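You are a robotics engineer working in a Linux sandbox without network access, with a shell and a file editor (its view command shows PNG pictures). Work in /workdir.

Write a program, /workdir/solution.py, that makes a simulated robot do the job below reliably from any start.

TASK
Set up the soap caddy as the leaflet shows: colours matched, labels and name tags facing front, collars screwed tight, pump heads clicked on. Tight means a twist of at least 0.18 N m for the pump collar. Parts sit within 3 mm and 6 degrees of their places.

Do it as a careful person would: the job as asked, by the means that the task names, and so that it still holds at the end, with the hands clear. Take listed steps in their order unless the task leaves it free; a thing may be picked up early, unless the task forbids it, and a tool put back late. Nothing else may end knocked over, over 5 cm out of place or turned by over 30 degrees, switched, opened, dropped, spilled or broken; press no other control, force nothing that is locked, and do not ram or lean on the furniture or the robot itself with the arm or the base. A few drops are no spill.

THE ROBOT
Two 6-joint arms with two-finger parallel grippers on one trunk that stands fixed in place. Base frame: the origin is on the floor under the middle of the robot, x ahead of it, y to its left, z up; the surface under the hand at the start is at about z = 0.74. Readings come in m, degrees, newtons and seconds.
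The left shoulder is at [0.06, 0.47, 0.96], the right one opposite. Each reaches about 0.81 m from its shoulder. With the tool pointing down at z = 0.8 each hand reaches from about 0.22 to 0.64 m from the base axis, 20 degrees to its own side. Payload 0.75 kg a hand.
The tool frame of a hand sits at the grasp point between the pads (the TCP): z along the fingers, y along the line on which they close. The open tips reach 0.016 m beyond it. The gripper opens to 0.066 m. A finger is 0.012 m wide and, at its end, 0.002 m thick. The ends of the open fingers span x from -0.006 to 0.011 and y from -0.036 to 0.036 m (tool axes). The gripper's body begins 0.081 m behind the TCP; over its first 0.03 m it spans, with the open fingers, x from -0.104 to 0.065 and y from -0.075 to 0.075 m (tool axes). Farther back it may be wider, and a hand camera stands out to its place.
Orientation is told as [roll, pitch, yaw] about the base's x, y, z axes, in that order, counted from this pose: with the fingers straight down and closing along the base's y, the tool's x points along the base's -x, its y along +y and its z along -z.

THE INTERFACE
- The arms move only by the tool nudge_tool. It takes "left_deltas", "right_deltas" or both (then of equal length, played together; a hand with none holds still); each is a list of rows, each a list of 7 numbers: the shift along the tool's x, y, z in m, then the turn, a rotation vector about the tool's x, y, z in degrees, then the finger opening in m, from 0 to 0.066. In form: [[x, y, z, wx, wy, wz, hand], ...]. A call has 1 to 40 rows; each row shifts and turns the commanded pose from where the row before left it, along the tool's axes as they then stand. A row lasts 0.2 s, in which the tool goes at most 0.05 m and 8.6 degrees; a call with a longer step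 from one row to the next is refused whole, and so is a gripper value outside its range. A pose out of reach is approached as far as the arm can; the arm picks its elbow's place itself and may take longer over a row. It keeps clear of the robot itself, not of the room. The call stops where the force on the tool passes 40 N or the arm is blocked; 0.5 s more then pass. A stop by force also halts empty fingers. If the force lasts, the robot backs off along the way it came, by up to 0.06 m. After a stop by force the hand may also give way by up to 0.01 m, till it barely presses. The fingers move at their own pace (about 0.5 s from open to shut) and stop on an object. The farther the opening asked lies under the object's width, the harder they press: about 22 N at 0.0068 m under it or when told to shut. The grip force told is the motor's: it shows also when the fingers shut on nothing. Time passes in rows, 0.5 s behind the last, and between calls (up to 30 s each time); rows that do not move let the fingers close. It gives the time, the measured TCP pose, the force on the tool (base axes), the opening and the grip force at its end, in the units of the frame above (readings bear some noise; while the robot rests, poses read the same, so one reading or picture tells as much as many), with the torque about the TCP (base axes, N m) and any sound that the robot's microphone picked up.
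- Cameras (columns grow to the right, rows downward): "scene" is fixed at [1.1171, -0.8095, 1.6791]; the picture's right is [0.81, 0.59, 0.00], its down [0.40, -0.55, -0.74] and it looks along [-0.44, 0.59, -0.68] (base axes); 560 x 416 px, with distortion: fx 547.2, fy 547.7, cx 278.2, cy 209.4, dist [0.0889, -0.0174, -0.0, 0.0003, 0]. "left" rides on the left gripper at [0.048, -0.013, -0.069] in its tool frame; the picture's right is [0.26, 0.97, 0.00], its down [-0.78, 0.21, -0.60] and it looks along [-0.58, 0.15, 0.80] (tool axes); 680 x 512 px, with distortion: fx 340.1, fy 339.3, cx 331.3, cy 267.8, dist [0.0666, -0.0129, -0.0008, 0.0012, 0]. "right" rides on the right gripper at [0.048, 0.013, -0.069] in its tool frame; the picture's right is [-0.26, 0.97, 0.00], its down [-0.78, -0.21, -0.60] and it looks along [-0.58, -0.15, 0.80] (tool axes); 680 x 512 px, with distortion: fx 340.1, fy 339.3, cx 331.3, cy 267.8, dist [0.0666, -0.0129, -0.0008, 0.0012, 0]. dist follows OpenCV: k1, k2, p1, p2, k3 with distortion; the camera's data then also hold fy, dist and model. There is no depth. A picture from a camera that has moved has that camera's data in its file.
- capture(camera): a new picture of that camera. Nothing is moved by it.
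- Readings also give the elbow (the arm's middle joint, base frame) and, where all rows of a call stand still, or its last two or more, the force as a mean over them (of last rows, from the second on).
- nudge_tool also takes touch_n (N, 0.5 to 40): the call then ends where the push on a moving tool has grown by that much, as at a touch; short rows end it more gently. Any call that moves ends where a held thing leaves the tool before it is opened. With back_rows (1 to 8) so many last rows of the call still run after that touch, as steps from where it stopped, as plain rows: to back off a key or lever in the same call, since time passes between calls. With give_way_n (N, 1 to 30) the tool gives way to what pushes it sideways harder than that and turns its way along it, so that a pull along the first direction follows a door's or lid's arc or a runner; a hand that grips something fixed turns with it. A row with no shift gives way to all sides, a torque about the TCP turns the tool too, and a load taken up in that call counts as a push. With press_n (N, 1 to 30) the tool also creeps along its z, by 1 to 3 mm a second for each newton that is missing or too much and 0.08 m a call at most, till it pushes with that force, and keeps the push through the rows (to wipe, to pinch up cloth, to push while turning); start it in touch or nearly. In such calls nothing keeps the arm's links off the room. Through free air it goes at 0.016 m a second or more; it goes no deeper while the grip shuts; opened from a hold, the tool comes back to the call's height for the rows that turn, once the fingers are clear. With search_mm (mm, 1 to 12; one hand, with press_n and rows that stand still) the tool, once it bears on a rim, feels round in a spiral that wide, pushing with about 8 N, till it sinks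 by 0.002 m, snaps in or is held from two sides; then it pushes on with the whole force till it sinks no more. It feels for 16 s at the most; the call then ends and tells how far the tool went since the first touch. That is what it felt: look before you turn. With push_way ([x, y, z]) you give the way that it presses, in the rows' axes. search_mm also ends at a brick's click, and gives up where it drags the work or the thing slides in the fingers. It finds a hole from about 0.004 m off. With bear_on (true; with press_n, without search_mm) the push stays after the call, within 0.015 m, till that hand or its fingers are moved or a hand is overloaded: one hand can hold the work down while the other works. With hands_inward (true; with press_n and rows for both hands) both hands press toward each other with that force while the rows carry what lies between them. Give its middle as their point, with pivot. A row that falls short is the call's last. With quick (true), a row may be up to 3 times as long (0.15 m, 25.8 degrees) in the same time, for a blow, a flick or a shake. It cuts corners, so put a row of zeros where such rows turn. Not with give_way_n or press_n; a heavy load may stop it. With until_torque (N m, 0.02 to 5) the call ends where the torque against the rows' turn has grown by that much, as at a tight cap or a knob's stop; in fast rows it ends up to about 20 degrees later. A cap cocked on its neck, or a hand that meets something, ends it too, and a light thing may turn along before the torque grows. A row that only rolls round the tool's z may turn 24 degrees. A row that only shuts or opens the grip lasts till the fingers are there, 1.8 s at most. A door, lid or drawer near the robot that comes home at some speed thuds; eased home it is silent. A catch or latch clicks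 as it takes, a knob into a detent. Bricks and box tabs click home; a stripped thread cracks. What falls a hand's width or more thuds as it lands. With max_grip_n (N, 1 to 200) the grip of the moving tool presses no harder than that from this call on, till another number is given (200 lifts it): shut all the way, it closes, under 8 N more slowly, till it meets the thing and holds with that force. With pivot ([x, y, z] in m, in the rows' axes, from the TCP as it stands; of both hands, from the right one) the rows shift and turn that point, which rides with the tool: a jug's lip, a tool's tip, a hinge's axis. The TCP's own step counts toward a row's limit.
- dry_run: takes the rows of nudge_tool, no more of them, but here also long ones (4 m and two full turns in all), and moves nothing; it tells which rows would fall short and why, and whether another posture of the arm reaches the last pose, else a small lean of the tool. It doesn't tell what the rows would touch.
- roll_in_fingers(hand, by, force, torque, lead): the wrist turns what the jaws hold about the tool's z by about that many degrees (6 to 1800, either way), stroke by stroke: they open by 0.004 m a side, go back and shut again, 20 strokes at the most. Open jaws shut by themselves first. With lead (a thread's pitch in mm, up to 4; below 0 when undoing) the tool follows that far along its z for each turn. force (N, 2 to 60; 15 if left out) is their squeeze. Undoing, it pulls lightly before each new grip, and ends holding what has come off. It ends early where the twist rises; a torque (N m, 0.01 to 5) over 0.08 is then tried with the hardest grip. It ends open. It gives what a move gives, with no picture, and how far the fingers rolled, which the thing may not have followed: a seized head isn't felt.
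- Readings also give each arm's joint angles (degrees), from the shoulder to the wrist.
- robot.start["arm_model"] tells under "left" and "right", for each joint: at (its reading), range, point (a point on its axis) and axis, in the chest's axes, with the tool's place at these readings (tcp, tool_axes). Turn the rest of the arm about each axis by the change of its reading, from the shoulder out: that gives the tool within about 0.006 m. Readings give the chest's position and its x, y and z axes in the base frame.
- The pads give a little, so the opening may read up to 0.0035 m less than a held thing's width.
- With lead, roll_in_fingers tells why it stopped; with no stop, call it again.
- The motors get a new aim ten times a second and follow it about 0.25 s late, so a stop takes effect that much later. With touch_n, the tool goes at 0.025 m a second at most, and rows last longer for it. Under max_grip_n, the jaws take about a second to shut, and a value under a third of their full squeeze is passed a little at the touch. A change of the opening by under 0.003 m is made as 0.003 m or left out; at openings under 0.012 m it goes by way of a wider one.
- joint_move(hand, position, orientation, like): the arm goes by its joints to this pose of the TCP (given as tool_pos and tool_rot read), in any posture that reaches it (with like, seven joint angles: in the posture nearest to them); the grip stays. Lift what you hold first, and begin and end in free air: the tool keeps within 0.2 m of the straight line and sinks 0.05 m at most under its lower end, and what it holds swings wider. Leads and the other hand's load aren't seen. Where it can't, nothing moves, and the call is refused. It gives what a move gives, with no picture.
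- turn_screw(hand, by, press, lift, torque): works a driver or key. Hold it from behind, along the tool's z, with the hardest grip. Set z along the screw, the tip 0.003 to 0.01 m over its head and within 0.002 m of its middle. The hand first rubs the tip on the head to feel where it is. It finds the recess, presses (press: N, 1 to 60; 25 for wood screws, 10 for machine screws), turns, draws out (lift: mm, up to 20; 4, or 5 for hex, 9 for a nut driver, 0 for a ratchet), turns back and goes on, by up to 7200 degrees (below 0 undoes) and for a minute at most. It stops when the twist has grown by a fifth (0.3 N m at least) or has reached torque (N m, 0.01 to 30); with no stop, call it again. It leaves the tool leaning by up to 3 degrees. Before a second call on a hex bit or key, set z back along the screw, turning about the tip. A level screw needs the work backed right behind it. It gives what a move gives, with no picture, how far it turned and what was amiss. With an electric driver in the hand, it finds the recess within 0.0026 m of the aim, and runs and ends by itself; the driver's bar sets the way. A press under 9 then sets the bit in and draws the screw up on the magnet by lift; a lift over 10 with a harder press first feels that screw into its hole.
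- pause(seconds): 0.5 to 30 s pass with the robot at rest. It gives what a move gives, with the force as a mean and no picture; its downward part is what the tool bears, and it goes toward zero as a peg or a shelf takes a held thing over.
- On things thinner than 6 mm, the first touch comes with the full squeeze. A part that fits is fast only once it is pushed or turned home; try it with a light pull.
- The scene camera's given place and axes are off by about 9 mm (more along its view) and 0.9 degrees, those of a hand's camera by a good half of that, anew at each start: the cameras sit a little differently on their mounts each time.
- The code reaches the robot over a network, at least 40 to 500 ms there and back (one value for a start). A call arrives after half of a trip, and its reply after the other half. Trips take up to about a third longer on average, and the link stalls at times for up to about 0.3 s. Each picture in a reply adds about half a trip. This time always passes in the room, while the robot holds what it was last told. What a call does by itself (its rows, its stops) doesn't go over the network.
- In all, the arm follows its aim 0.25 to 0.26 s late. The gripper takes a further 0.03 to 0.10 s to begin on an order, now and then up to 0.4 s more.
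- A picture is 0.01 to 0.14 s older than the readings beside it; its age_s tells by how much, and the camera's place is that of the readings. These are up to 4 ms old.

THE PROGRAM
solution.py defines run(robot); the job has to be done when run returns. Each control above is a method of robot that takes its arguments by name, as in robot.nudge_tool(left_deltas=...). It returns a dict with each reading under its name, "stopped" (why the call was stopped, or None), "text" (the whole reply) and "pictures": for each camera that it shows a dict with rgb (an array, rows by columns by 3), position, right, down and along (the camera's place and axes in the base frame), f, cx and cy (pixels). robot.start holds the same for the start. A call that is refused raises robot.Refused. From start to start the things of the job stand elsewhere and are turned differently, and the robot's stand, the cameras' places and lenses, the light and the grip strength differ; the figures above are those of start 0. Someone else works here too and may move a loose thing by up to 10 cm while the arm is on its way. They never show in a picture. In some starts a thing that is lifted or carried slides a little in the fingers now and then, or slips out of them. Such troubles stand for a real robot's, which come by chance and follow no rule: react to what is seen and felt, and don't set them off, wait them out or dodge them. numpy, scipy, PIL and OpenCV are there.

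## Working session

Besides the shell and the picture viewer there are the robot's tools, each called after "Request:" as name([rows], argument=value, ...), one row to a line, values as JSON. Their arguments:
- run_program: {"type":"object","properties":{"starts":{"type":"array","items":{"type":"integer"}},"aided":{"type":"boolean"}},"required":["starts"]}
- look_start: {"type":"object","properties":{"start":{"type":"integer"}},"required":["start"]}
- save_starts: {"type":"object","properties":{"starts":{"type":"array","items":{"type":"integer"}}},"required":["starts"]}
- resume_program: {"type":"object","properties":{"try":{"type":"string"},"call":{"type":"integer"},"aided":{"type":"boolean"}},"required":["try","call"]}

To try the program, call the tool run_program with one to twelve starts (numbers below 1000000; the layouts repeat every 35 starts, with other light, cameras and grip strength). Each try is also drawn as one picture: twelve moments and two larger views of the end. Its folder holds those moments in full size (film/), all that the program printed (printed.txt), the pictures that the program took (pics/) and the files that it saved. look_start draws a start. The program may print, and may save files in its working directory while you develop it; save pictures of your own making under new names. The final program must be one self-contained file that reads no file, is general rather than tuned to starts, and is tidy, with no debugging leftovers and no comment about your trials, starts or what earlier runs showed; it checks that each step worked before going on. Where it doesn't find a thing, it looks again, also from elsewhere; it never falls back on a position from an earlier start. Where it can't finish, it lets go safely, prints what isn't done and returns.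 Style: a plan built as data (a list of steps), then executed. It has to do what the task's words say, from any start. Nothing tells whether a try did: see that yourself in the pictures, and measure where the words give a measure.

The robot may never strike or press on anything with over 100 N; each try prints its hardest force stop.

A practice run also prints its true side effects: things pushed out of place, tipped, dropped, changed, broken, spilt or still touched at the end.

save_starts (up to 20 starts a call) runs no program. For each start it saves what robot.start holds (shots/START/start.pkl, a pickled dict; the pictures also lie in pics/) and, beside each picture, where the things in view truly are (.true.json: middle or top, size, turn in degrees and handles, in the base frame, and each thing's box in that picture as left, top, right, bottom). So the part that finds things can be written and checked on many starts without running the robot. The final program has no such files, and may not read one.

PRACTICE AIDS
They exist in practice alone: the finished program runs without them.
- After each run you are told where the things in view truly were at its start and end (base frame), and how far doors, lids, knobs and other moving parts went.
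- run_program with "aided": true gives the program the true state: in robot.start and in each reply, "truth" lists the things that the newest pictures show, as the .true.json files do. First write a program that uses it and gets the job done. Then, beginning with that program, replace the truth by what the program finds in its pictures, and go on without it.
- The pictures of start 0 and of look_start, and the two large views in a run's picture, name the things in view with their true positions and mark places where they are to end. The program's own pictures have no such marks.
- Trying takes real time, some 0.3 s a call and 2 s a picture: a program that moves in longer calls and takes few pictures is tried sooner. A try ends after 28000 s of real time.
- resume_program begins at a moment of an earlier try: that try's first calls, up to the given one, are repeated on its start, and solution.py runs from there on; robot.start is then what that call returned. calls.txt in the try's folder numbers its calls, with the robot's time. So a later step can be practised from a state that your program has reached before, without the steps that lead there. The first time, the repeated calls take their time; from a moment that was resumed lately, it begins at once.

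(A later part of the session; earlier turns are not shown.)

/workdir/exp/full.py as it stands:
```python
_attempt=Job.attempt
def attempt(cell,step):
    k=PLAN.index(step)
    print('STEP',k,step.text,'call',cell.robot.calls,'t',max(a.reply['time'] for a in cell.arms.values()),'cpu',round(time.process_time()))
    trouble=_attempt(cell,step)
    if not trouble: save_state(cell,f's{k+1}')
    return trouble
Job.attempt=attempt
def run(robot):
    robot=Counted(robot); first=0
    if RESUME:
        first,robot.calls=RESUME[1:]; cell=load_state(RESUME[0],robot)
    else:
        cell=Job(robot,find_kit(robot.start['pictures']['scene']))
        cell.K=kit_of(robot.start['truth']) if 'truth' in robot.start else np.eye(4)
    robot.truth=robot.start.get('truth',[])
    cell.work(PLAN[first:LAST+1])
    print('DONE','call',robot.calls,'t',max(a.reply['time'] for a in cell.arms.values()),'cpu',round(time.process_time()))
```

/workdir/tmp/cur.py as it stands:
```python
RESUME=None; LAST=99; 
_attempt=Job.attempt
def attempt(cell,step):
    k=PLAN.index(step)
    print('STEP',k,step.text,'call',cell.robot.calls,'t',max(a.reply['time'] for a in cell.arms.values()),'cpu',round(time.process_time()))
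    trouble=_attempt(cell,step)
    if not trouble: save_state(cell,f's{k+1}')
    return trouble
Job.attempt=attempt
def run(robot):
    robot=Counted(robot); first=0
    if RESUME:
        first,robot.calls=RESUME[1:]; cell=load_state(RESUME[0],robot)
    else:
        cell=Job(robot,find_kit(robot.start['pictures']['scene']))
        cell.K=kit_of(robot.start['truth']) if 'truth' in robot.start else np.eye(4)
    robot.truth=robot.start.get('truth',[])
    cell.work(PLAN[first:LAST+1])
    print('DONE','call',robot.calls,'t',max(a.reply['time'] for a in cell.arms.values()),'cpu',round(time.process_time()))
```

```bash
cd /workdir; ls; wc -l dev/*.py; cat build.sh mk.sh
```

```text
__pycache__
build.sh
dev
dev_bak1
dev_bak2
dev_bak3
dev_bak4
dev_bak5
dev_bak6
dev_bak7
exp
mk.sh
old
pics
runs
shots
solution.py
start0
tmp
   180 dev/a_geo.py
   144 dev/b_pic.py
   232 dev/c_belief.py
   168 dev/d_kin.py
    75 dev/e_parts.py
   238 dev/f_arm.py
   119 dev/g_room.py
   171 dev/h_cell.py
   171 dev/i_find.py
   251 dev/j_holds.py
   399 dev/k_hands.py
   269 dev/m_job.py
    11 dev/w_run.py
   130 dev/x_dbg.py
  2558 total
#!/bin/bash
# build.sh [experiment file]
cd /workdir
if [ -n "$1" ]; then cat dev/[a-w]_*.py dev/x_dbg.py $1 > solution.py; else cat dev/[a-w]_*.py > solution.py; fi
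python3 -m py_compile solution.py
#!/bin/bash
# mk.sh [run_folder step] : dev build, optionally resuming before a step of an earlier run; LAST=n stops after a step
cd /workdir
if [ -n "$1" ]; then c=$(grep -a "^SAVED s$2 " runs/$1/log.txt | awk '{print $4}'); r="('/workdir/runs/$1/s$2.pkl',$2,$c)"; echo "resume $1 call $c"; else r=None; fi
(echo "RESUME=$r; LAST=${LAST:-99}; $EXTRA"; cat exp/full.py) > tmp/cur.py; ./build.sh tmp/cur.py
```

```bash
cd /workdir; cat dev/m_job.py dev/w_run.py
```

```text
# ---------------------------------------------------------------------- the job

ROUND_PARTS = ("pump", "collar")
CADDY_SPOTS = [upright(x, y, 0) for x, ys in ((-43, (-37, -18, 0, 18, 37)), (-15, (-30, 0, 30)), (15, (0,))) for y in ys]
FROM_BEHIND = [(0, 1, 0), (0.85, 0, 0.5)]
UNDOABLE, ALLOWED_SHIFT, ALLOWED_TURN = 100.0, 1.8, 3.0


class Job(Hands):
    """Where each part belongs, and getting it there."""

    def places(self, kind, colour, any_way_round=False):
        """The sites at which a part of a kind is in its place at the station of a colour."""
        fit = FITS[kind]
        base, = self.all(fit.base, None if fit.base == "caddy" else colour)
        station = pose((0, PITCH * (COLOURS.index(colour) - 1) * (base is self.caddy), 0))
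        return [Site(base, station @ upright(*fit.seat, yaw), (fit.entry + 12) * fit.way)
                for yaw in (range(0, 360, 30) if kind in ROUND_PARTS or any_way_round else [0])]

    def occupant(self, kind, colour):
        place = self.places(kind, colour)[0]
        return next((thing for thing in self.all(kind) if thing.parent is place.base and not thing.lost
                     and size(thing.local[:3, 3] - place.seat[:3, 3]) < 16), None)

    def part_for(self, kind, colour):
        """The part for a station: the one of its colour, or one that is there, in a hand or still loose."""
        held = [arm.held for arm in self.arms.values() if arm.held and arm.held.kind == kind]
        loose = sorted((thing for thing in self.all(kind) if thing.parent is None), key=lambda thing: thing.frame[1, 3])
        return next(filter(None, [*self.all(kind, colour), self.occupant(kind, colour), *held, *loose]))

    def rests(self, thing, room):
        """Where a thing can be put down on its way: in the empty places of its kind, or on free ground.
        A clip may sit on a stem any way round, also on its own."""
        sites = [site for colour in COLOURS if thing.kind in ("tag", "bottle", "pump", "clip")
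                 and self.occupant(thing.kind, colour) in (None, thing)
                 for site in self.places(thing.kind, colour, thing.kind == "clip")[colour == thing.colour:]]
        return sites + ([] if thing.kind in ("tag", "pump") else self.free_ground(thing, room))

    def free_ground(self, thing, room):
        return free_spots(room, thing.kind, spots(range(-80, 181, 35), range(-385, 386, 35)))

    def next_leg(self, thing, goals):
        """How best to go on bringing a thing to a goal, from where it stands or is held. A tag may go from hand to hand."""
        arms, room, holder = self.arms.values(), self.room(without=[thing]), self.holder_of(thing)
        if holder:
            fetch = [(holder, [holder.hold._replace(tool=inverse(thing.local))], np.zeros(1))]
        else:
            source = Site(thing.parent, thing.local, FITS[thing.kind].lift * UP)
            fetch = choices_at(arms, room, thing.kind, source, thing.failed_holds)
        leg = plan_carry(arms, room, thing.kind, fetch, goals, functools.cache(lambda: self.rests(thing, room)))
        if thing.kind != "tag":
            return leg
        first = cheapest(Leg(arm, holds[costs.argmin()], None, costs.min()) for arm, holds, costs in fetch)
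        return cheapest([leg, plan_passes(first, easiest(arms, room, "tag", goals[0]))])

    def put_aside(self, arm):
        """Stand the held thing on free ground; a tag or a pump, which cannot stand, where it was taken."""
        thing, room = arm.held, self.room(without=self.missing)
        sites = [thing.last_site] if thing.kind in ("tag", "pump") else self.free_ground(thing, room)
        hold = arm.hold._replace(tool=raised(arm.hold.tool, 6))
        self.set_down(arm, cheapest(best_legs([(arm, [hold], 0)], room, sites)).site)

    def deposit(self, arm, site):
        """Leave the held thing at a site."""
        thing = arm.held
        thing.next_site = site
        if site.base is None:
            return self.set_down(arm, site)
        if not self.insert(arm, site.base, site.seat):
            if thing.kind not in ("tag", "pump"):
                self.put_aside(arm)
            raise Trouble(f"the {thing} does not go into its place")
        height = max(self.way_out(thing, site.base, site.seat), 0) if thing.kind == "collar" else 0
        self.leave_in(arm, site.base, raised(site.seat, height))

    def bring(self, thing, goals):
        """Bring a thing to one of the goals, by way of rests or of the other hand if need be."""
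        for _ in range(5):
            leg = self.next_leg(thing, goals)
            if leg.arm is None:
                break
            arm = leg.arm
            print('==', thing, desc(leg, thing), leg.site.frame[:3, 3], 'passes', len(leg.passes))
            if arm.held is not thing:
                self.take(arm, thing, leg.hold)
            for hold in leg.passes:
                self.hand_over(arm, hold)
                arm = arm.other
            self.deposit(arm, leg.site)
            if any(leg.site is goal for goal in goals):
                return
        raise Trouble(f"the {thing} cannot be brought to its place")

    def rehearse(self, carries, spot, later):
        """What it would cost to do carries with the caddy at a spot; what can wait counts for a tenth."""
        kept, total = self.belief.keep(), 0.0
        self.caddy.local = spot
        for carry_now, weight in [*zip(carries, itertools.repeat(1.0)), *zip(later, itertools.repeat(0.1))]:
            thing, goals = self.part_for(*carry_now), self.places(*carry_now)
            total += weight * min(self.next_leg(thing, goals).cost, UNDOABLE)
            thing.put(goals[0].base, goals[0].seat, spread(0, 0))
        self.belief.restore(kept)
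        return total

    def find_parts(self):
        """Find every part; the tags' holders are under the tags."""
        for arm in self.arms.values():
            arm.relax()
        self.find_lost()
        for holder, tag in zip(self.all("holder"), self.all("tag")):
            holder.local, holder.lost = tag.frame.copy(), False

    def clear_way(self, colour):
        """If a bottle keeps the hands from a tag, stand that bottle behind the tray."""
        tag, = self.all("tag", colour)
        bottle = min(self.all("bottle"), key=lambda bottle: size((bottle.frame - tag.frame)[:2, 3]))
        source = Site(None, tag.frame, FITS["tag"].lift * UP)
        hindered, free = [easiest(self.arms.values(), self.room(without=gone), "tag", source).cost
                          for gone in ([tag], [tag, bottle])]
        if hindered > free + 0.7 or self.holder_of(bottle):
            sites = free_spots(self.room(without=[bottle]), "bottle", spots([-170], range(-400, -279, 30)))
            self.bring(bottle, [site for site in sites if site.frame[0, 0] > 0.99])

    def arrange_caddy(self, carries, later=()):
        """Draw the caddy to where the arms can best do the carries, unless it stands well enough."""
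        costs = [self.rehearse(carries, spot, later) for spot in CADDY_SPOTS]
        target = CADDY_SPOTS[np.argmin(costs)]
        print('   spots', np.array(costs))
        for _ in range(7):
            miss, cost = step_between(self.caddy.frame, target), self.rehearse(carries, self.caddy.frame, later)
            print('   caddy miss', mm(miss), round(cost, 1))
            if size(miss[:2]) + 100 * abs(miss[5]) < 4 or (abs(np.degrees(miss[5])) < 3 and cost < 1.15 * min(costs) + 2):
                return
            self.drag(target)
        raise Trouble("the caddy does not come to where it is needed")

    def put(self, kind, colour):
        """Put a part in its place at the station of a colour."""
        thing, goals = self.part_for(kind, colour), self.places(kind, colour)
        if thing is self.occupant(kind, colour) and (kind != "clip" or abs(yaw_of(thing.local)) < 20):
            return
        if kind == "tag" and not thing.parent and self.next_leg(thing, goals).arm is None:
            self.arrange_caddy([(kind, colour)])
        self.bring(thing, goals)

    def fasten(self, kind, colour):
        """Screw a collar tight or click a head on, unless that is done."""
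        self.put(kind, colour)
        thing = self.occupant(kind, colour)
        if not thing.is_fast:
            self.tighten(thing) if kind == "collar" else self.press_again(thing, self.places(kind, colour)[0])

    def check(self, kind, colour):
        """Look afresh at a part that sits loosely: put it back if it has gone, and straighten it if it has shifted."""
        self.fasten(kind, colour) if kind == "head" else self.put(kind, colour)
        thing, place = self.occupant(kind, colour), self.places(kind, colour)[0]
        thing.loosen(SEATED_DOUBTS[kind])
        self.park(self.nearest_arm(thing.frame[:3, 3]).other)
        self.locate(thing, FROM_BEHIND)
        miss = step_between(place.frame, thing.frame)
        print('   check', thing, mm(miss), err(self, thing), yaws(self, None))
        if size(miss[:3]) > ALLOWED_SHIFT or abs(np.degrees(miss[5])) > ALLOWED_TURN:
            if thing is self.occupant(kind, colour):
                self.straighten(thing, place)
            raise Trouble(f"the {thing} does not sit as it should")

    def confirm(self, kind, colour):
        """Look afresh at a part that the fingers can no longer get at."""
        thing, place = self.occupant(kind, colour), self.places(kind, colour)[0]
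        if thing:
            thing.loosen(SEATED_DOUBTS[kind])
            self.locate(thing, FROM_BEHIND)
            print('   confirm', thing, mm(step_between(place.frame, thing.frame)), err(self, thing), yaws(self, None))
        if not thing or size((thing.frame - place.frame)[:3, 3]) > 3 or abs(yaw_of(inverse(place.frame) @ thing.frame)) > 6:
            raise Trouble(f"the {kind} is out of its place")

    def note_drop(self, thing):
        """A thing has slipped out: it is likely to be where it came from or was going, or else straight below."""
        x, y = thing.frame[:2, 3]
        sites = [site for site in (thing.last_site, thing.next_site) if site and size(site.frame[:2, 3] - (x, y)) < 15]
        base, seat, _ = sites[0] if sites else (None, upright(x, y, ground(x, y), yaw_of(thing.frame)), None)
        thing.put(base, seat, spread(3, (1, 1, 5)))
        thing.missed = DOUBTFUL

    def recover(self):
        """After trouble: note what has dropped, open empty fingers and draw the hands back."""
        for arm in self.arms.values():
            if arm.held and (arm.held.is_fast or arm.width < 0.4 * arm.hold.width):
                self.note_drop(arm.held)
                arm.held = None
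            if arm.held:
                arm.held.put(arm.tool, inverse(arm.hold.tool), sliding(3, 3) + spread(0.3, 1))
            arm.relax()
            if not arm.held and not arm.opening and arm.width > 1:
                arm.grip(min(arm.width + 16, OPEN))
            arm.back_out()

    def attempt(self, step):
        """Do a step, with further tries after trouble. Returns None, or what went wrong in the end."""
        trouble = None
        for thing in self.things:
            thing.is_faint = False
        for _ in range(5):
            try:
                if trouble:
                    self.recover()
                if step.action not in (Job.find_parts, Job.withdraw):
                    self.review()
                return step.action(self, *step.arguments)
            except (Trouble, self.robot.Refused) as error:
                trouble = str(error)
                print('TROUBLE', step.text, ':', trouble, self.robot.calls)
            except NotFound as error:
                return str(error)
            except (ArithmeticError, LookupError, TypeError, ValueError, AttributeError) as error:
                trouble = repr(error)
                print('TROUBLE CRASH', step.text, traceback.format_exc())
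        return trouble

    def withdraw(self):
        """Put down what is still held, and take the hands away."""
        self.recover()
        for arm in self.arms.values():
            if arm.held:
                self.put_aside(arm)
        for arm in self.arms.values():
            self.park(arm)

    def work(self, plan):
        """Go through the steps. After one that fails the hands let go, and stop if the rest depends on it."""
        for number, step in enumerate(plan):
            trouble = self.attempt(step)
            if trouble:
                say(f"Could not {step.text}: {trouble}.")
                if self.attempt(PLAN[-1]) or step.action in (Job.find_parts, Job.put, Job.fasten):
                    say("Not done:", "; ".join(later.text for later in plan[number:]))
                    return


Step = namedtuple("Step", "text action arguments")
CARRIES = {kind: [(kind, colour) for colour in COLOURS[::way]]
           for kind, way in (("tag", -1), ("bottle", -1), ("pump", 1), ("collar", 1), ("clip", -1), ("head", 1))}
AFTER_TAGS = [each for kind in CARRIES if kind != "tag" for each in CARRIES[kind]]


def steps_for(kind, *actions):
    """For each station in turn, a step for each of the texts, actions and kinds of parts."""
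    return [Step(text.format(colour), action, (*(other or [kind]), colour))
            for _, colour in CARRIES[kind] for text, action, *other in actions]


PLAN = [
    Step("find the parts", Job.find_parts, ()),
    *[Step(f"clear the way to the {colour} tag", Job.clear_way, (colour,)) for colour in COLOURS],
    Step("draw the caddy within reach for the tags", Job.arrange_caddy, (CARRIES["tag"], AFTER_TAGS)),
    *steps_for("tag", ("put the {} name tag into its slot", Job.put)),
    Step("draw the caddy within reach for the rest", Job.arrange_caddy, (AFTER_TAGS,)),
    *steps_for("bottle", ("stand the {} bottle in its pocket", Job.put)),
    *steps_for("pump", ("put a pump into the {} bottle", Job.put)),
    *steps_for("collar", ("put a collar on the {} bottle", Job.put), ("screw the {} bottle's collar tight", Job.fasten)),
    *steps_for("clip", ("slide the {} lock clip on", Job.put)),
    *steps_for("head", ("see that the {} lock clip sits right", Job.check, "clip"),
               ("click a head onto the {} bottle", Job.fasten)),
    *steps_for("head", ("see that the {} bottle's head faces front", Job.check)),
    *steps_for("clip", ("see that the {} lock clip is still on", Job.confirm)),
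    Step("take the hands away", Job.withdraw, ()),
]


def run(robot):
    kit = find_kit(robot.start["pictures"]["scene"])
    for camera in ("scene", "left", "right"):
        if kit is None:
            kit = find_kit(robot.capture(camera=camera)["pictures"][camera])
    if kit is None:
        say("Nothing is done: the trays with the parts were not found.")
    else:
        Job(robot, kit).work(PLAN)
```

```bash
cd /workdir; cat dev/k_hands.py
```

```text
# ---------------------------------------------------------------------- taking things and putting them

def sliding(shift, turn):
    """The doubt, in the tool's axes, of a thing that may have slid between the pads."""
    return spread((shift, 0.1 * shift, shift), (0.3 * turn, turn, 0.3 * turn))


Fit = namedtuple("Fit", "base seat way entry enough lift sight corner lean", defaults=(None, None))
FITS = {
    "tag": Fit("caddy", (SLOT_X, 0, 20), UP, 14, 3, 28, 10, (2, 22), (3, 8)),
    "bottle": Fit("caddy", (POCKET_X, 0, 8), UP, 26, 4, 40, 25, (23, 23), (7, 7)),
    "pump": Fit("bottle", (0, 0, 7.5), UP, 111.5, 4, 125, 45),
    "collar": Fit("bottle", (0, 0, 115.7), UP, 35, 9, 25, 0),
    "clip": Fit("bottle", (0, 0, 123.8), np.array([1.0, 0, 0]), 18, 3, 40, 6),
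    "head": Fit("bottle", (0, 0, 136.9), UP, 13.6, 8, 25, 0),
}
COLLAR_HOME, THREAD_PITCH, FIRM_TWIST = 107.8, 3.175, 0.23
SEATED_DOUBTS = {"tag": flat(0.3, 0.5), "bottle": flat(0.3, 0.5), "pump": spread((1, 1, 0.2), (0.7, 0.7, 0)),
                 "collar": spread((0.3, 0.3, 1.5), (2, 2, 0)), "clip": flat(1.5, 4),
                 "head": spread((0.3, 0.3, 1), (0.5, 0.5, 4))}
LEAN_IN = [(-3, -4, 4, 1), (-3, -4, -2.5, 1), (3.5, -4, -4, 1), (2.5, 3.5, -4.5, 1), (1.5, 2.5, -11, 0.2)]


class Hands(Finder):
    """What the arms do with any kind of thing."""

    def sighted(self, arm, thing, is_sure=False):
        """Look at a thing; a faint match will do if there is little doubt that it is there."""
        if self.look(arm).get(thing, 0) < (0.3 if is_sure or thing.is_faint else 0.5):
            thing.missed = DOUBTFUL
            raise Trouble(f"the {thing} is not where it was")

    def grasp(self, arm, thing, hold, way):
        """Come to a thing from a way off, in the world's axes, and shut the fingers on it."""
        arm.opening = hold.opening
        self.travel(arm, arm.solve(pose(way) @ thing.frame @ hold.tool)[0], [arm.solve(thing.frame @ hold.tool)[0]])
        self.sighted(arm, thing)
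        arm.line(pose(12 * unit(way)) @ thing.frame @ hold.tool)
        self.sighted(arm, thing, is_sure=True)
        arm.reach(thing.frame @ hold.tool, 1.2)
        self.look(arm)
        arm.grip(0)
        if abs(arm.width + 1 - hold.width) > 2.5:
            print('      width', state(arm), rel(arm.tool, thing, hold.tool)); self.look(arm)
            thing.missed, thing.failed_holds = DOUBTFUL, thing.failed_holds + [hold]
            raise Trouble(f"the fingers did not get a proper hold of the {thing}")
        if not arm.other.held:
            thing.last_site = Site(thing.parent, thing.local, FITS[thing.kind].lift * UP)
        thing.attach(arm.tool)
        arm.held, arm.hold = thing, hold
        self.centre_in_fingers(arm)
        arm.hold = hold._replace(tool=inverse(thing.local))

    def take(self, arm, thing, hold):
        """Grip a thing and lift it out of where it stands."""
        self.grasp(arm, thing, hold, HOVER * UP)
        start = arm.frame
        arm.free_spot = carry(raised(start, FITS[thing.kind].lift), FINGERTIP)
        arm.line(raised(start, 12), pace=6, free=False)
        arm.line(raised(start, FITS[thing.kind].lift), pace=15, free=False)
        self.see_held(arm)

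    def hand_over(self, giver, hold):
        """Pass what an arm holds to the other arm."""
        thing, joints = giver.held, plan_meeting(giver, self.room(), hold)
        if joints is None:
            raise Trouble(f"the {thing} cannot be passed from hand to hand")
        self.travel(giver, joints)
        self.see_held(giver)
        thing.loosen(sliding(2, 2), giver.hold.point)
        self.grasp(giver.other, thing, hold, -APPROACH * (thing.frame @ hold.tool)[:3, 2])
        print('      passed', state(giver), state(giver.other))
        giver.held, giver.free_spot = None, carry(giver.frame, FINGERTIP - APPROACH * UP)
        giver.grip(giver.hold.opening)
        giver.back_out()
        self.see_held(giver.other)

    def centre_in_fingers(self, arm):
        """Shut fingers have the thing midway between them, and square to their pads."""
        thing, point = arm.held, carry(arm.held.local, arm.hold.point)
        aslant = np.degrees(thing.local[1, 2])
        thing.loosen(spread((0.5, 0.5 + abs(point[1]), 0.5), (1 + abs(aslant), 1, 3)), arm.hold.point)
        rows = thing.rows_against(arm.tool, carry(thing.frame, arm.hold.point))
        self.belief.measure(np.array([rows[1], np.cross(thing.local[:3, 2], (0, 1, 0)) @ rows[3:]]),
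                            -np.array([point[1], thing.local[1, 2]]), np.diag([0.2, 0.01]) ** 2)

    def see_held(self, arm, watchers=()):
        """Measure anew how a thing sits in the fingers, where it may have slid. The farther it would have
        to have slid, the better the pictures have to match."""
        thing, shots = arm.held, [self.shot(each) for each in (*watchers, arm)]
        for shot in shots:
            self.fit(shot, [other for other in self.things if other is not thing])
        if thing.kind == "head":
            self.turn_spout(shots[-1], thing)
        kept, fits, points = self.belief.keep(), [], np.array([(0, 0, 0), arm.hold.point])
        for start, shift, turn in ((None, 0.5, 0.7), (None, 4, 5), (None, 8, 15), (inverse(arm.hold.tool), 1.5, 2)):
            self.belief.restore(kept)
            if start is not None:
                thing.put(arm.tool, start, spread(0.4, 0.5))
            before = carry(thing.local, points)
            thing.loosen(sliding(shift, turn), arm.hold.point)
            for shot in shots:
                self.fit_together(shot, [thing], 0.0)
            outlines = [outline for outline in (shot.outline(thing) for shot in shots) if len(outline) >= 12]
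            slid = max(map(size, carry(thing.local, points) - before))
            fits.append((np.mean([outline.match() for outline in outlines] or 0) - 0.01 * (shift + slid), self.belief.keep()))
        match, best = max(fits, key=lambda fit: fit[0])
        self.belief.restore(best)
        dbg_held(self, arm, shots, [round(f[0], 2) for f in fits], inhand(arm))
        if match < 0.25 and not thing.is_fast:
            raise Trouble(f"the {thing} cannot be made out in the fingers")

    def see_home(self, arm, base, seat, watchers):
        """See how the held thing sits in its seat. A bottle that is let go leaning rocks and throws its clip off,
        so the hand at a clip or a head moves till the bottle stands upright and the clip is all the way on."""
        thing, way = arm.held, (base.frame @ seat)[:3, :3] @ FITS[arm.held.kind].way
        if thing.kind not in ("clip", "head"):
            return self.see_held(arm, watchers)
        for tries_left in (3, 2, 1, 0):
            arm.relax()
            standing = base.local
            base.loosen(spread(0, (0.7, 0.7, 0)))
            try:
                self.see_held(arm, watchers)
                shift, out = -seat[2, 3] * base.frame[:3, 2] * (1, 1, 0), self.way_out(thing, base, seat)
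                if thing.kind == "clip" and out < 6:
                    shift -= max(out - 0.5, 0) * way + max((thing.frame - base.frame @ seat)[2, 3] - 1.5, 0) * UP
                print('      ease', -seat[2, 3] * base.frame[:2, 2], rel(thing, base, seat), shift, fine(self, base))
            finally:
                base.put(self.caddy, standing, SEATED_DOUBTS["bottle"])
            if size(shift) < 1 or not tries_left:
                return
            arm.line(pose(shift) @ arm.frame, pace=3)

    def let_go(self, arm):
        """Take the load off, open the fingers and lift them clear."""
        arm.relax()
        if arm.held.kind in ('clip', 'head'): print('      relaxed', state(arm), fine(self, arm.held))
        arm.held.attach(None)
        arm.held = None
        arm.grip(arm.hold.opening)
        arm.line(raised(arm.frame, HOVER), pace=10)

    def watch(self, worker, point, later):
        """Bring the other arm's camera to look at a point from across the worker's own line of sight.
        Returns the arms that watch now: that one, or none."""
        sight = point - (worker.shoulder.frame @ chain(later[0])[6] @ worker.camera.local)[:3, 3]
        joints = self.viewpoint(worker.other, point, 160, 25, [sight, sight * (1, 1, 0)], later, spare=45)
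        path = None if joints is None else route(worker.other, self.room(worker.other), joints)
        if not path:
            return []
        worker.other.opening = OPEN
        worker.other.fly(path)
        return [worker.other]

    def tool_for(self, arm, base, seat, out, aside=(0, 0)):
        """The tool's pose at which the held thing is a way out of its seat, and aside of it.
        A clip tips so easily between the fingers that the hand does not follow its tipping."""
        way, held = FITS[arm.held.kind].way, arm.held.local
        if arm.held.kind == "clip":
            held = pose(carry(held, arm.hold.point), arm.hold.tool[:3, :3].T) @ pose(-arm.hold.point)
        shift = out * way + aside[0] * np.cross((0, 1, 0), way) + (0, aside[1], 0)
        return base.frame @ seat @ pose(shift) @ inverse(held)

    def way_out(self, thing, base, seat):
        """How far a thing is from its seat, along the way by which it goes in."""
        return (inverse(base.frame @ seat) @ thing.frame)[:3, 3] @ FITS[thing.kind].way

    def line_up(self, arm, base, seat):
        """Bring the held thing just before its seat, and measure how the two stand to each other.
        Returns the arms that watch."""
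        fit = FITS[arm.held.kind]
        joints = arm.solve(np.array([self.tool_for(arm, base, seat, out) for out in (fit.entry + 8, 0)]))[0]
        hover = arm.solve(raised(self.tool_for(arm, base, seat, fit.entry + 8), 20))[0]
        self.travel(arm, hover, joints)
        watchers = self.watch(arm, carry(base.frame @ seat, fit.entry * fit.way + fit.sight * UP), joints)
        self.see_held(arm, watchers)
        arm.line(self.tool_for(arm, base, seat, fit.entry + 8), pace=8)
        sights = [self.look(arm)]
        print('      own', rel(arm.held, base, seat), inhand(arm), err(self, arm.held))
        for watcher in watchers:
            arm.held.loosen(sliding(1.5, 1.5) + spread(0.3, 0.7), arm.hold.point)
            sights.append(self.look(watcher))
            print('      obs', rel(arm.held, base, seat), inhand(arm), err(self, arm.held))
        matches = [sight[each] for sight in sights for each in (base, self.caddy) if each in sight]
        if max(matches, default=1) < 0.25 and not base.is_faint:
            base.missed = self.caddy.missed = DOUBTFUL
            raise Trouble(f"the {base} is not where it was")
        return watchers

    def lean_in(self, arm, base, seat, attempt):
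        """Dip one corner of the held thing into its opening, slide it against the walls and straighten it."""
        thing, fit = arm.held, FITS[arm.held.kind]
        options = []
        for signs in itertools.product((-1, 1), repeat=2):
            corner, tools = np.r_[np.multiply(signs, fit.corner), 0], []
            for x, y, out, lean in LEAN_IN:
                axes = spin(np.radians(lean * np.array([-signs[1] * fit.lean[1], signs[0] * fit.lean[0], 0])))
                place = corner + np.r_[np.multiply(signs, (x, y)), fit.entry + out]
                tools.append(base.frame @ seat @ pose(place, axes) @ pose(-corner) @ inverse(thing.local))
            joints, costs = arm.solve(np.array(tools))
            gap = self.room(arm, without=[base]).gaps(arm.balls(joints), enough=8.0).min()
            options.append((costs.max() - 0.5 * gap, tools))
        options.sort(key=lambda option: option[0])
        options = [tools for cost, tools in options if cost <= options[0][0] + 1.5]
        first, *others = options[attempt % len(options)]
        arm.line(first, pace=6)
        arm.glide(*others)
        print('      lean', rel(thing, base, seat))
        if self.way_out(thing, base, seat) > fit.entry - 5:
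            self.jiggle(arm, others[-1])

    def jiggle(self, arm, tool):
        """Free a thing that has stuck on its way in: bear on it, turning it to and fro as it circles a little."""
        middle = (tool @ arm.held.local)[:3, 3]
        arm.glide(*[pose(middle) @ upright(np.cos(turn), np.sin(turn), 0, 2.5 * np.sin(turn)) @ pose(-middle) @ tool
                    for turn in np.radians(range(90, 721, 90))], tool, pace=3.0)
        self.caddy.loosen(flat(0.7, 0.7))
        print('      jiggled', mm(arm.miss(tool, arm.held.local[:3, 3])))

    def push_home(self, arm, base, seat):
        """Lower the held thing into its seat, and press lightly. Stop if it stands on something on the way."""
        thing = arm.held
        for out in np.arange(0, self.way_out(thing, base, seat) - 8, 24)[::-1]:
            arm.line(self.tool_for(arm, base, seat, out), pace=6, free=False)
            if self.way_out(thing, base, seat) > out + 10:
                return
        arm.press(self.tool_for(arm, base, seat, 0), -2.5 * UP, thing.local[:3, 3])
        if self.way_out(thing, base, seat) > 2.5:
            self.jiggle(arm, self.tool_for(arm, base, seat, -1))

    def slide_on(self, arm, base, seat):
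        """Slide the held clip round the stem, but not so far that the bottle leans. Stop if a prong catches."""
        point = arm.held.local[:3, 3]
        mouth, midway, home = [raised(self.tool_for(arm, base, seat, out), 1.5) for out in (15, 7, 0.6)]
        arm.reach(mouth, 0.9, point)
        print('      mouth', rel(arm.held, base, seat))
        arm.line(midway, pace=3)
        print('      midway', rel(arm.held, base, seat))
        if size(arm.miss(midway, point)[:2]) < 3:
            arm.reach(home, 0.9, point)
        print('      slid', rel(arm.held, base, seat), state(arm))

    def press_on(self, arm, base, seat):
        """Lower the held head onto the spigot and click it on. It had better come down a little behind than
        in front: a stem that is jerked forward flings its clip off."""
        head, entry, behind = arm.held, FITS["head"].entry, (-0.7, 0)
        arm.reach(self.tool_for(arm, base, seat, entry + 7, behind), 1.5, head.local[:3, 3])
        print('      reach', rel(head, base, seat))
        arm.line(self.tool_for(arm, base, seat, entry - 4, behind), pace=4, free=False)
        print('      down', rel(head, base, seat))
        self.click(arm, base, seat)

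    def click(self, arm, base, seat):
        """Press the held head down, harder and harder till it snaps. Stop if it has missed the spigot."""
        head, aside = arm.held, np.zeros(2)
        for force in range(3, 22, 3):
            out = self.way_out(head, base, seat)
            if force > 9 and out > FITS["head"].entry - 2.5:
                break
            aside -= (inverse(base.frame) @ head.frame)[:2, 3]
            arm.press(self.tool_for(arm, base, seat, max(out - 3, 0), aside), -force * UP, head.local[:3, 3])
            print('      press', force, rel(head, base, seat), state(arm), fine(self, base) if force > 3 else '')
            if "snap" in arm.reply["text"]:
                break
        if "snap" not in arm.reply["text"]:
            arm.grip(0)
        head.is_fast = "snap" in arm.reply["text"]

    def insert(self, arm, base, seat):
        """Put the held thing into its seat, and see that it is there. False if it will not go in, or has slid
        so far in the fingers that their tips would be in the way."""
        thing, fit = arm.held, FITS[arm.held.kind]
        way = (base.frame @ seat)[:3, :3] @ fit.way
        for attempt in range(4):
            watchers = self.line_up(arm, base, seat)
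            if thing.kind in ("clip", "head") and size(carry(thing.local, arm.hold.point) - FINGERTIP + 3.5 * UP) > 6:
                break
            if fit.corner:
                self.lean_in(arm, base, seat, attempt)
            if not fit.corner or self.way_out(thing, base, seat) < fit.entry - 5:
                {"clip": self.slide_on, "head": self.press_on}.get(thing.kind, self.push_home)(arm, base, seat)
                self.see_home(arm, base, seat, watchers)
                print('      home', rel(thing, base, seat), state(arm), err(self, thing))
                if thing.is_fast or max(self.way_out(thing, base, seat), (thing.frame - base.frame @ seat)[2, 3]) < fit.enough:
                    return True
            arm.line(pose((fit.entry + 10 - self.way_out(thing, base, seat)) * way) @ arm.frame, pace=6, free=False)
        return False

    def leave_in(self, arm, base, seat):
        """Let go of the held thing in its seat, and see how it sits."""
        thing = arm.held
        self.let_go(arm)
        self.caddy.loosen(flat(0.3, 0.2))
        thing.put(base, seat, SEATED_DOUBTS[thing.kind])
        self.sighted(arm, thing, is_sure=True)
        print('   seated', rel(thing, base, seat), err(self, thing), self.robot.calls, yaws(self, arm))

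    def regrip(self, thing, site):
        """Take hold of a thing that is at a site, more or less. Returns the arm, and the arms that watch."""
        arm, hold, *_ = easiest(self.arms.values(), self.room(without=[thing]), thing.kind, site._replace(way=UP))
        if arm is None:
            raise Trouble(f"the {thing} does not sit as it should, and is out of reach")
        print('== regrip', thing, rel(thing, site.base, site.seat))
        self.grasp(arm, thing, hold, HOVER * UP)
        return arm, self.watch(arm, thing.frame[:3, 3], [arm.joints])

    def straighten(self, thing, site):
        """Bring a thing that sits askew to its place, without lifting it."""
        (arm, watchers), is_clip = self.regrip(thing, site), thing.kind == "clip"
        arm.reach(raised(self.tool_for(arm, site.base, site.seat, 0.6 * is_clip), is_clip), 0.9, thing.local[:3, 3])
        self.see_home(arm, site.base, site.seat, watchers)
        self.leave_in(arm, site.base, site.seat)

    def press_again(self, head, site):
        """Press a head that was not heard to snap. If it still is not, it has to be seen to be home."""
        arm, watchers = self.regrip(head, site)
        self.click(arm, site.base, site.seat)
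        self.see_home(arm, site.base, site.seat, watchers)
        if not head.is_fast and self.way_out(head, site.base, site.seat) > 1.5:
            raise Trouble("the head does not click on")
        head.is_fast = True
        self.leave_in(arm, site.base, site.seat)

    def set_down(self, arm, site):
        """Stand the held thing on an open surface."""
        thing = arm.held
        self.travel(arm, arm.solve(site.frame @ pose(site.way) @ inverse(thing.local))[0])
        self.see_held(arm)
        arm.line(raised(site.frame, 6) @ inverse(thing.local), pace=6)
        arm.glide(raised(site.frame, -2.5) @ inverse(thing.local))
        place = upright(*thing.frame[:2, 3], site.frame[2, 3], yaw_of(thing.frame))
        self.let_go(arm)
        thing.put(None, place, flat(1.5, 2))
        self.sighted(arm, thing)

    def tighten(self, collar):
        """Screw a collar down stroke by stroke. Near its end the turn goes in small steps, till the twist is firm."""
        bottle = collar.parent
        arm, stroke = plan_stroke(self.arms.values(), self.room(without=[collar]), carry(bottle.frame, COLLAR_HOME * UP))
        if arm is None:
            raise Trouble("no arm can turn the collar")
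        print('   stroke', arm.side, len(stroke), 180 - tilt_of(stroke[0]))
        sinking = THREAD_PITCH * STROKE_STEP / 360

        def path(lower=0.0):
            return list(arm.solve(np.array([pose(collar.frame[:3, 3] - lower * (0.5 + k * sinking) * UP) @ tool
                                            for k, tool in enumerate(stroke)]))[0])

        arm.opening = STROKE_OPENING
        self.travel(arm, arm.solve(pose(collar.frame[:3, 3] + HOVER * UP) @ stroke[0])[0], later=path())
        self.sighted(arm, collar)
        arm.line(pose(collar.frame[:3, 3]) @ stroke[0], pace=8)
        idle, steps_left, is_tight = [], (collar.local[2, 3] - COLLAR_HOME) / sinking, False
        while not is_tight and steps_left > -60:
            self.sighted(arm, collar)
            turn, done = path(lower=1.0), 0
            arm.grip(0)
            while abs(arm.width + 1 - HOLDS["collar"][0].width) < 2.5 and done < len(turn) - 1 and not is_tight:
                count = int(np.clip(steps_left - 10, 1, len(turn) - 1 - done))
                done, steps_left = done + count, steps_left - count
                collar.local[2, 3] = COLLAR_HOME + max(steps_left, 0) * sinking
                arm.follow(turn[done - count + 1:done + 1], free=False, start=turn[done - count])
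                is_tight = arm.twist() > FIRM_TWIST + np.clip(np.median(idle or [0.1]), 0.02, 0.1)
                idle.append(arm.twist())
            arm.relax()
            arm.grip(STROKE_OPENING)
            if not done:
                break
            if not is_tight:
                arm.follow(path()[done::-1])
        arm.line(raised(arm.frame, HOVER), pace=10)
        collar.loosen(spread((0.1, 0.1, 2), 0))
        self.sighted(arm, collar)
        print('   tightened', is_tight, round(steps_left), np.array(idle), rel(collar, bottle), err(self, collar))
        if not is_tight or collar.local[2, 3] > COLLAR_HOME + 3:
            raise Trouble("the collar is not tight")
        collar.is_fast = True

    def drag(self, target):
        """Give the caddy one pull toward a pose, with shut fingers in a pocket."""
        caddy = self.caddy
        leg, slack, pull, end = plan_pull(self.arms.values(), self.room(without=[caddy]), caddy, target)
        arm, tool = leg.arm, leg.site.seat @ leg.hold.tool
        arm.opening = 0.0
        self.travel(arm, arm.solve(raised(caddy.frame @ tool, HOVER))[0])
        self.sighted(arm, caddy)
        arm.line(caddy.frame @ tool, pace=10)
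        arm.free_spot, caddy.missed = None, DOUBTFUL
        arm.line(caddy.frame @ pose(slack) @ tool, pace=6, free=False)
        arm.shove(caddy.frame @ pose(slack + pull) @ tool, FINGERTIP)
        arm.relax()
        back = pose(-0.6 * caddy.frame[:3, :3] @ slack) @ arm.frame
        arm.line(back, raised(back, HOVER), pace=10)
        caddy.put(None, end, flat(4 + 0.1 * size(pull), 2 + 0.06 * size(pull)))
        print('   drag', desc(leg, caddy), leg.hold.point, slack, pull, 'predicted', mm(step_between(target, caddy.frame)))
        self.locate(caddy)
```

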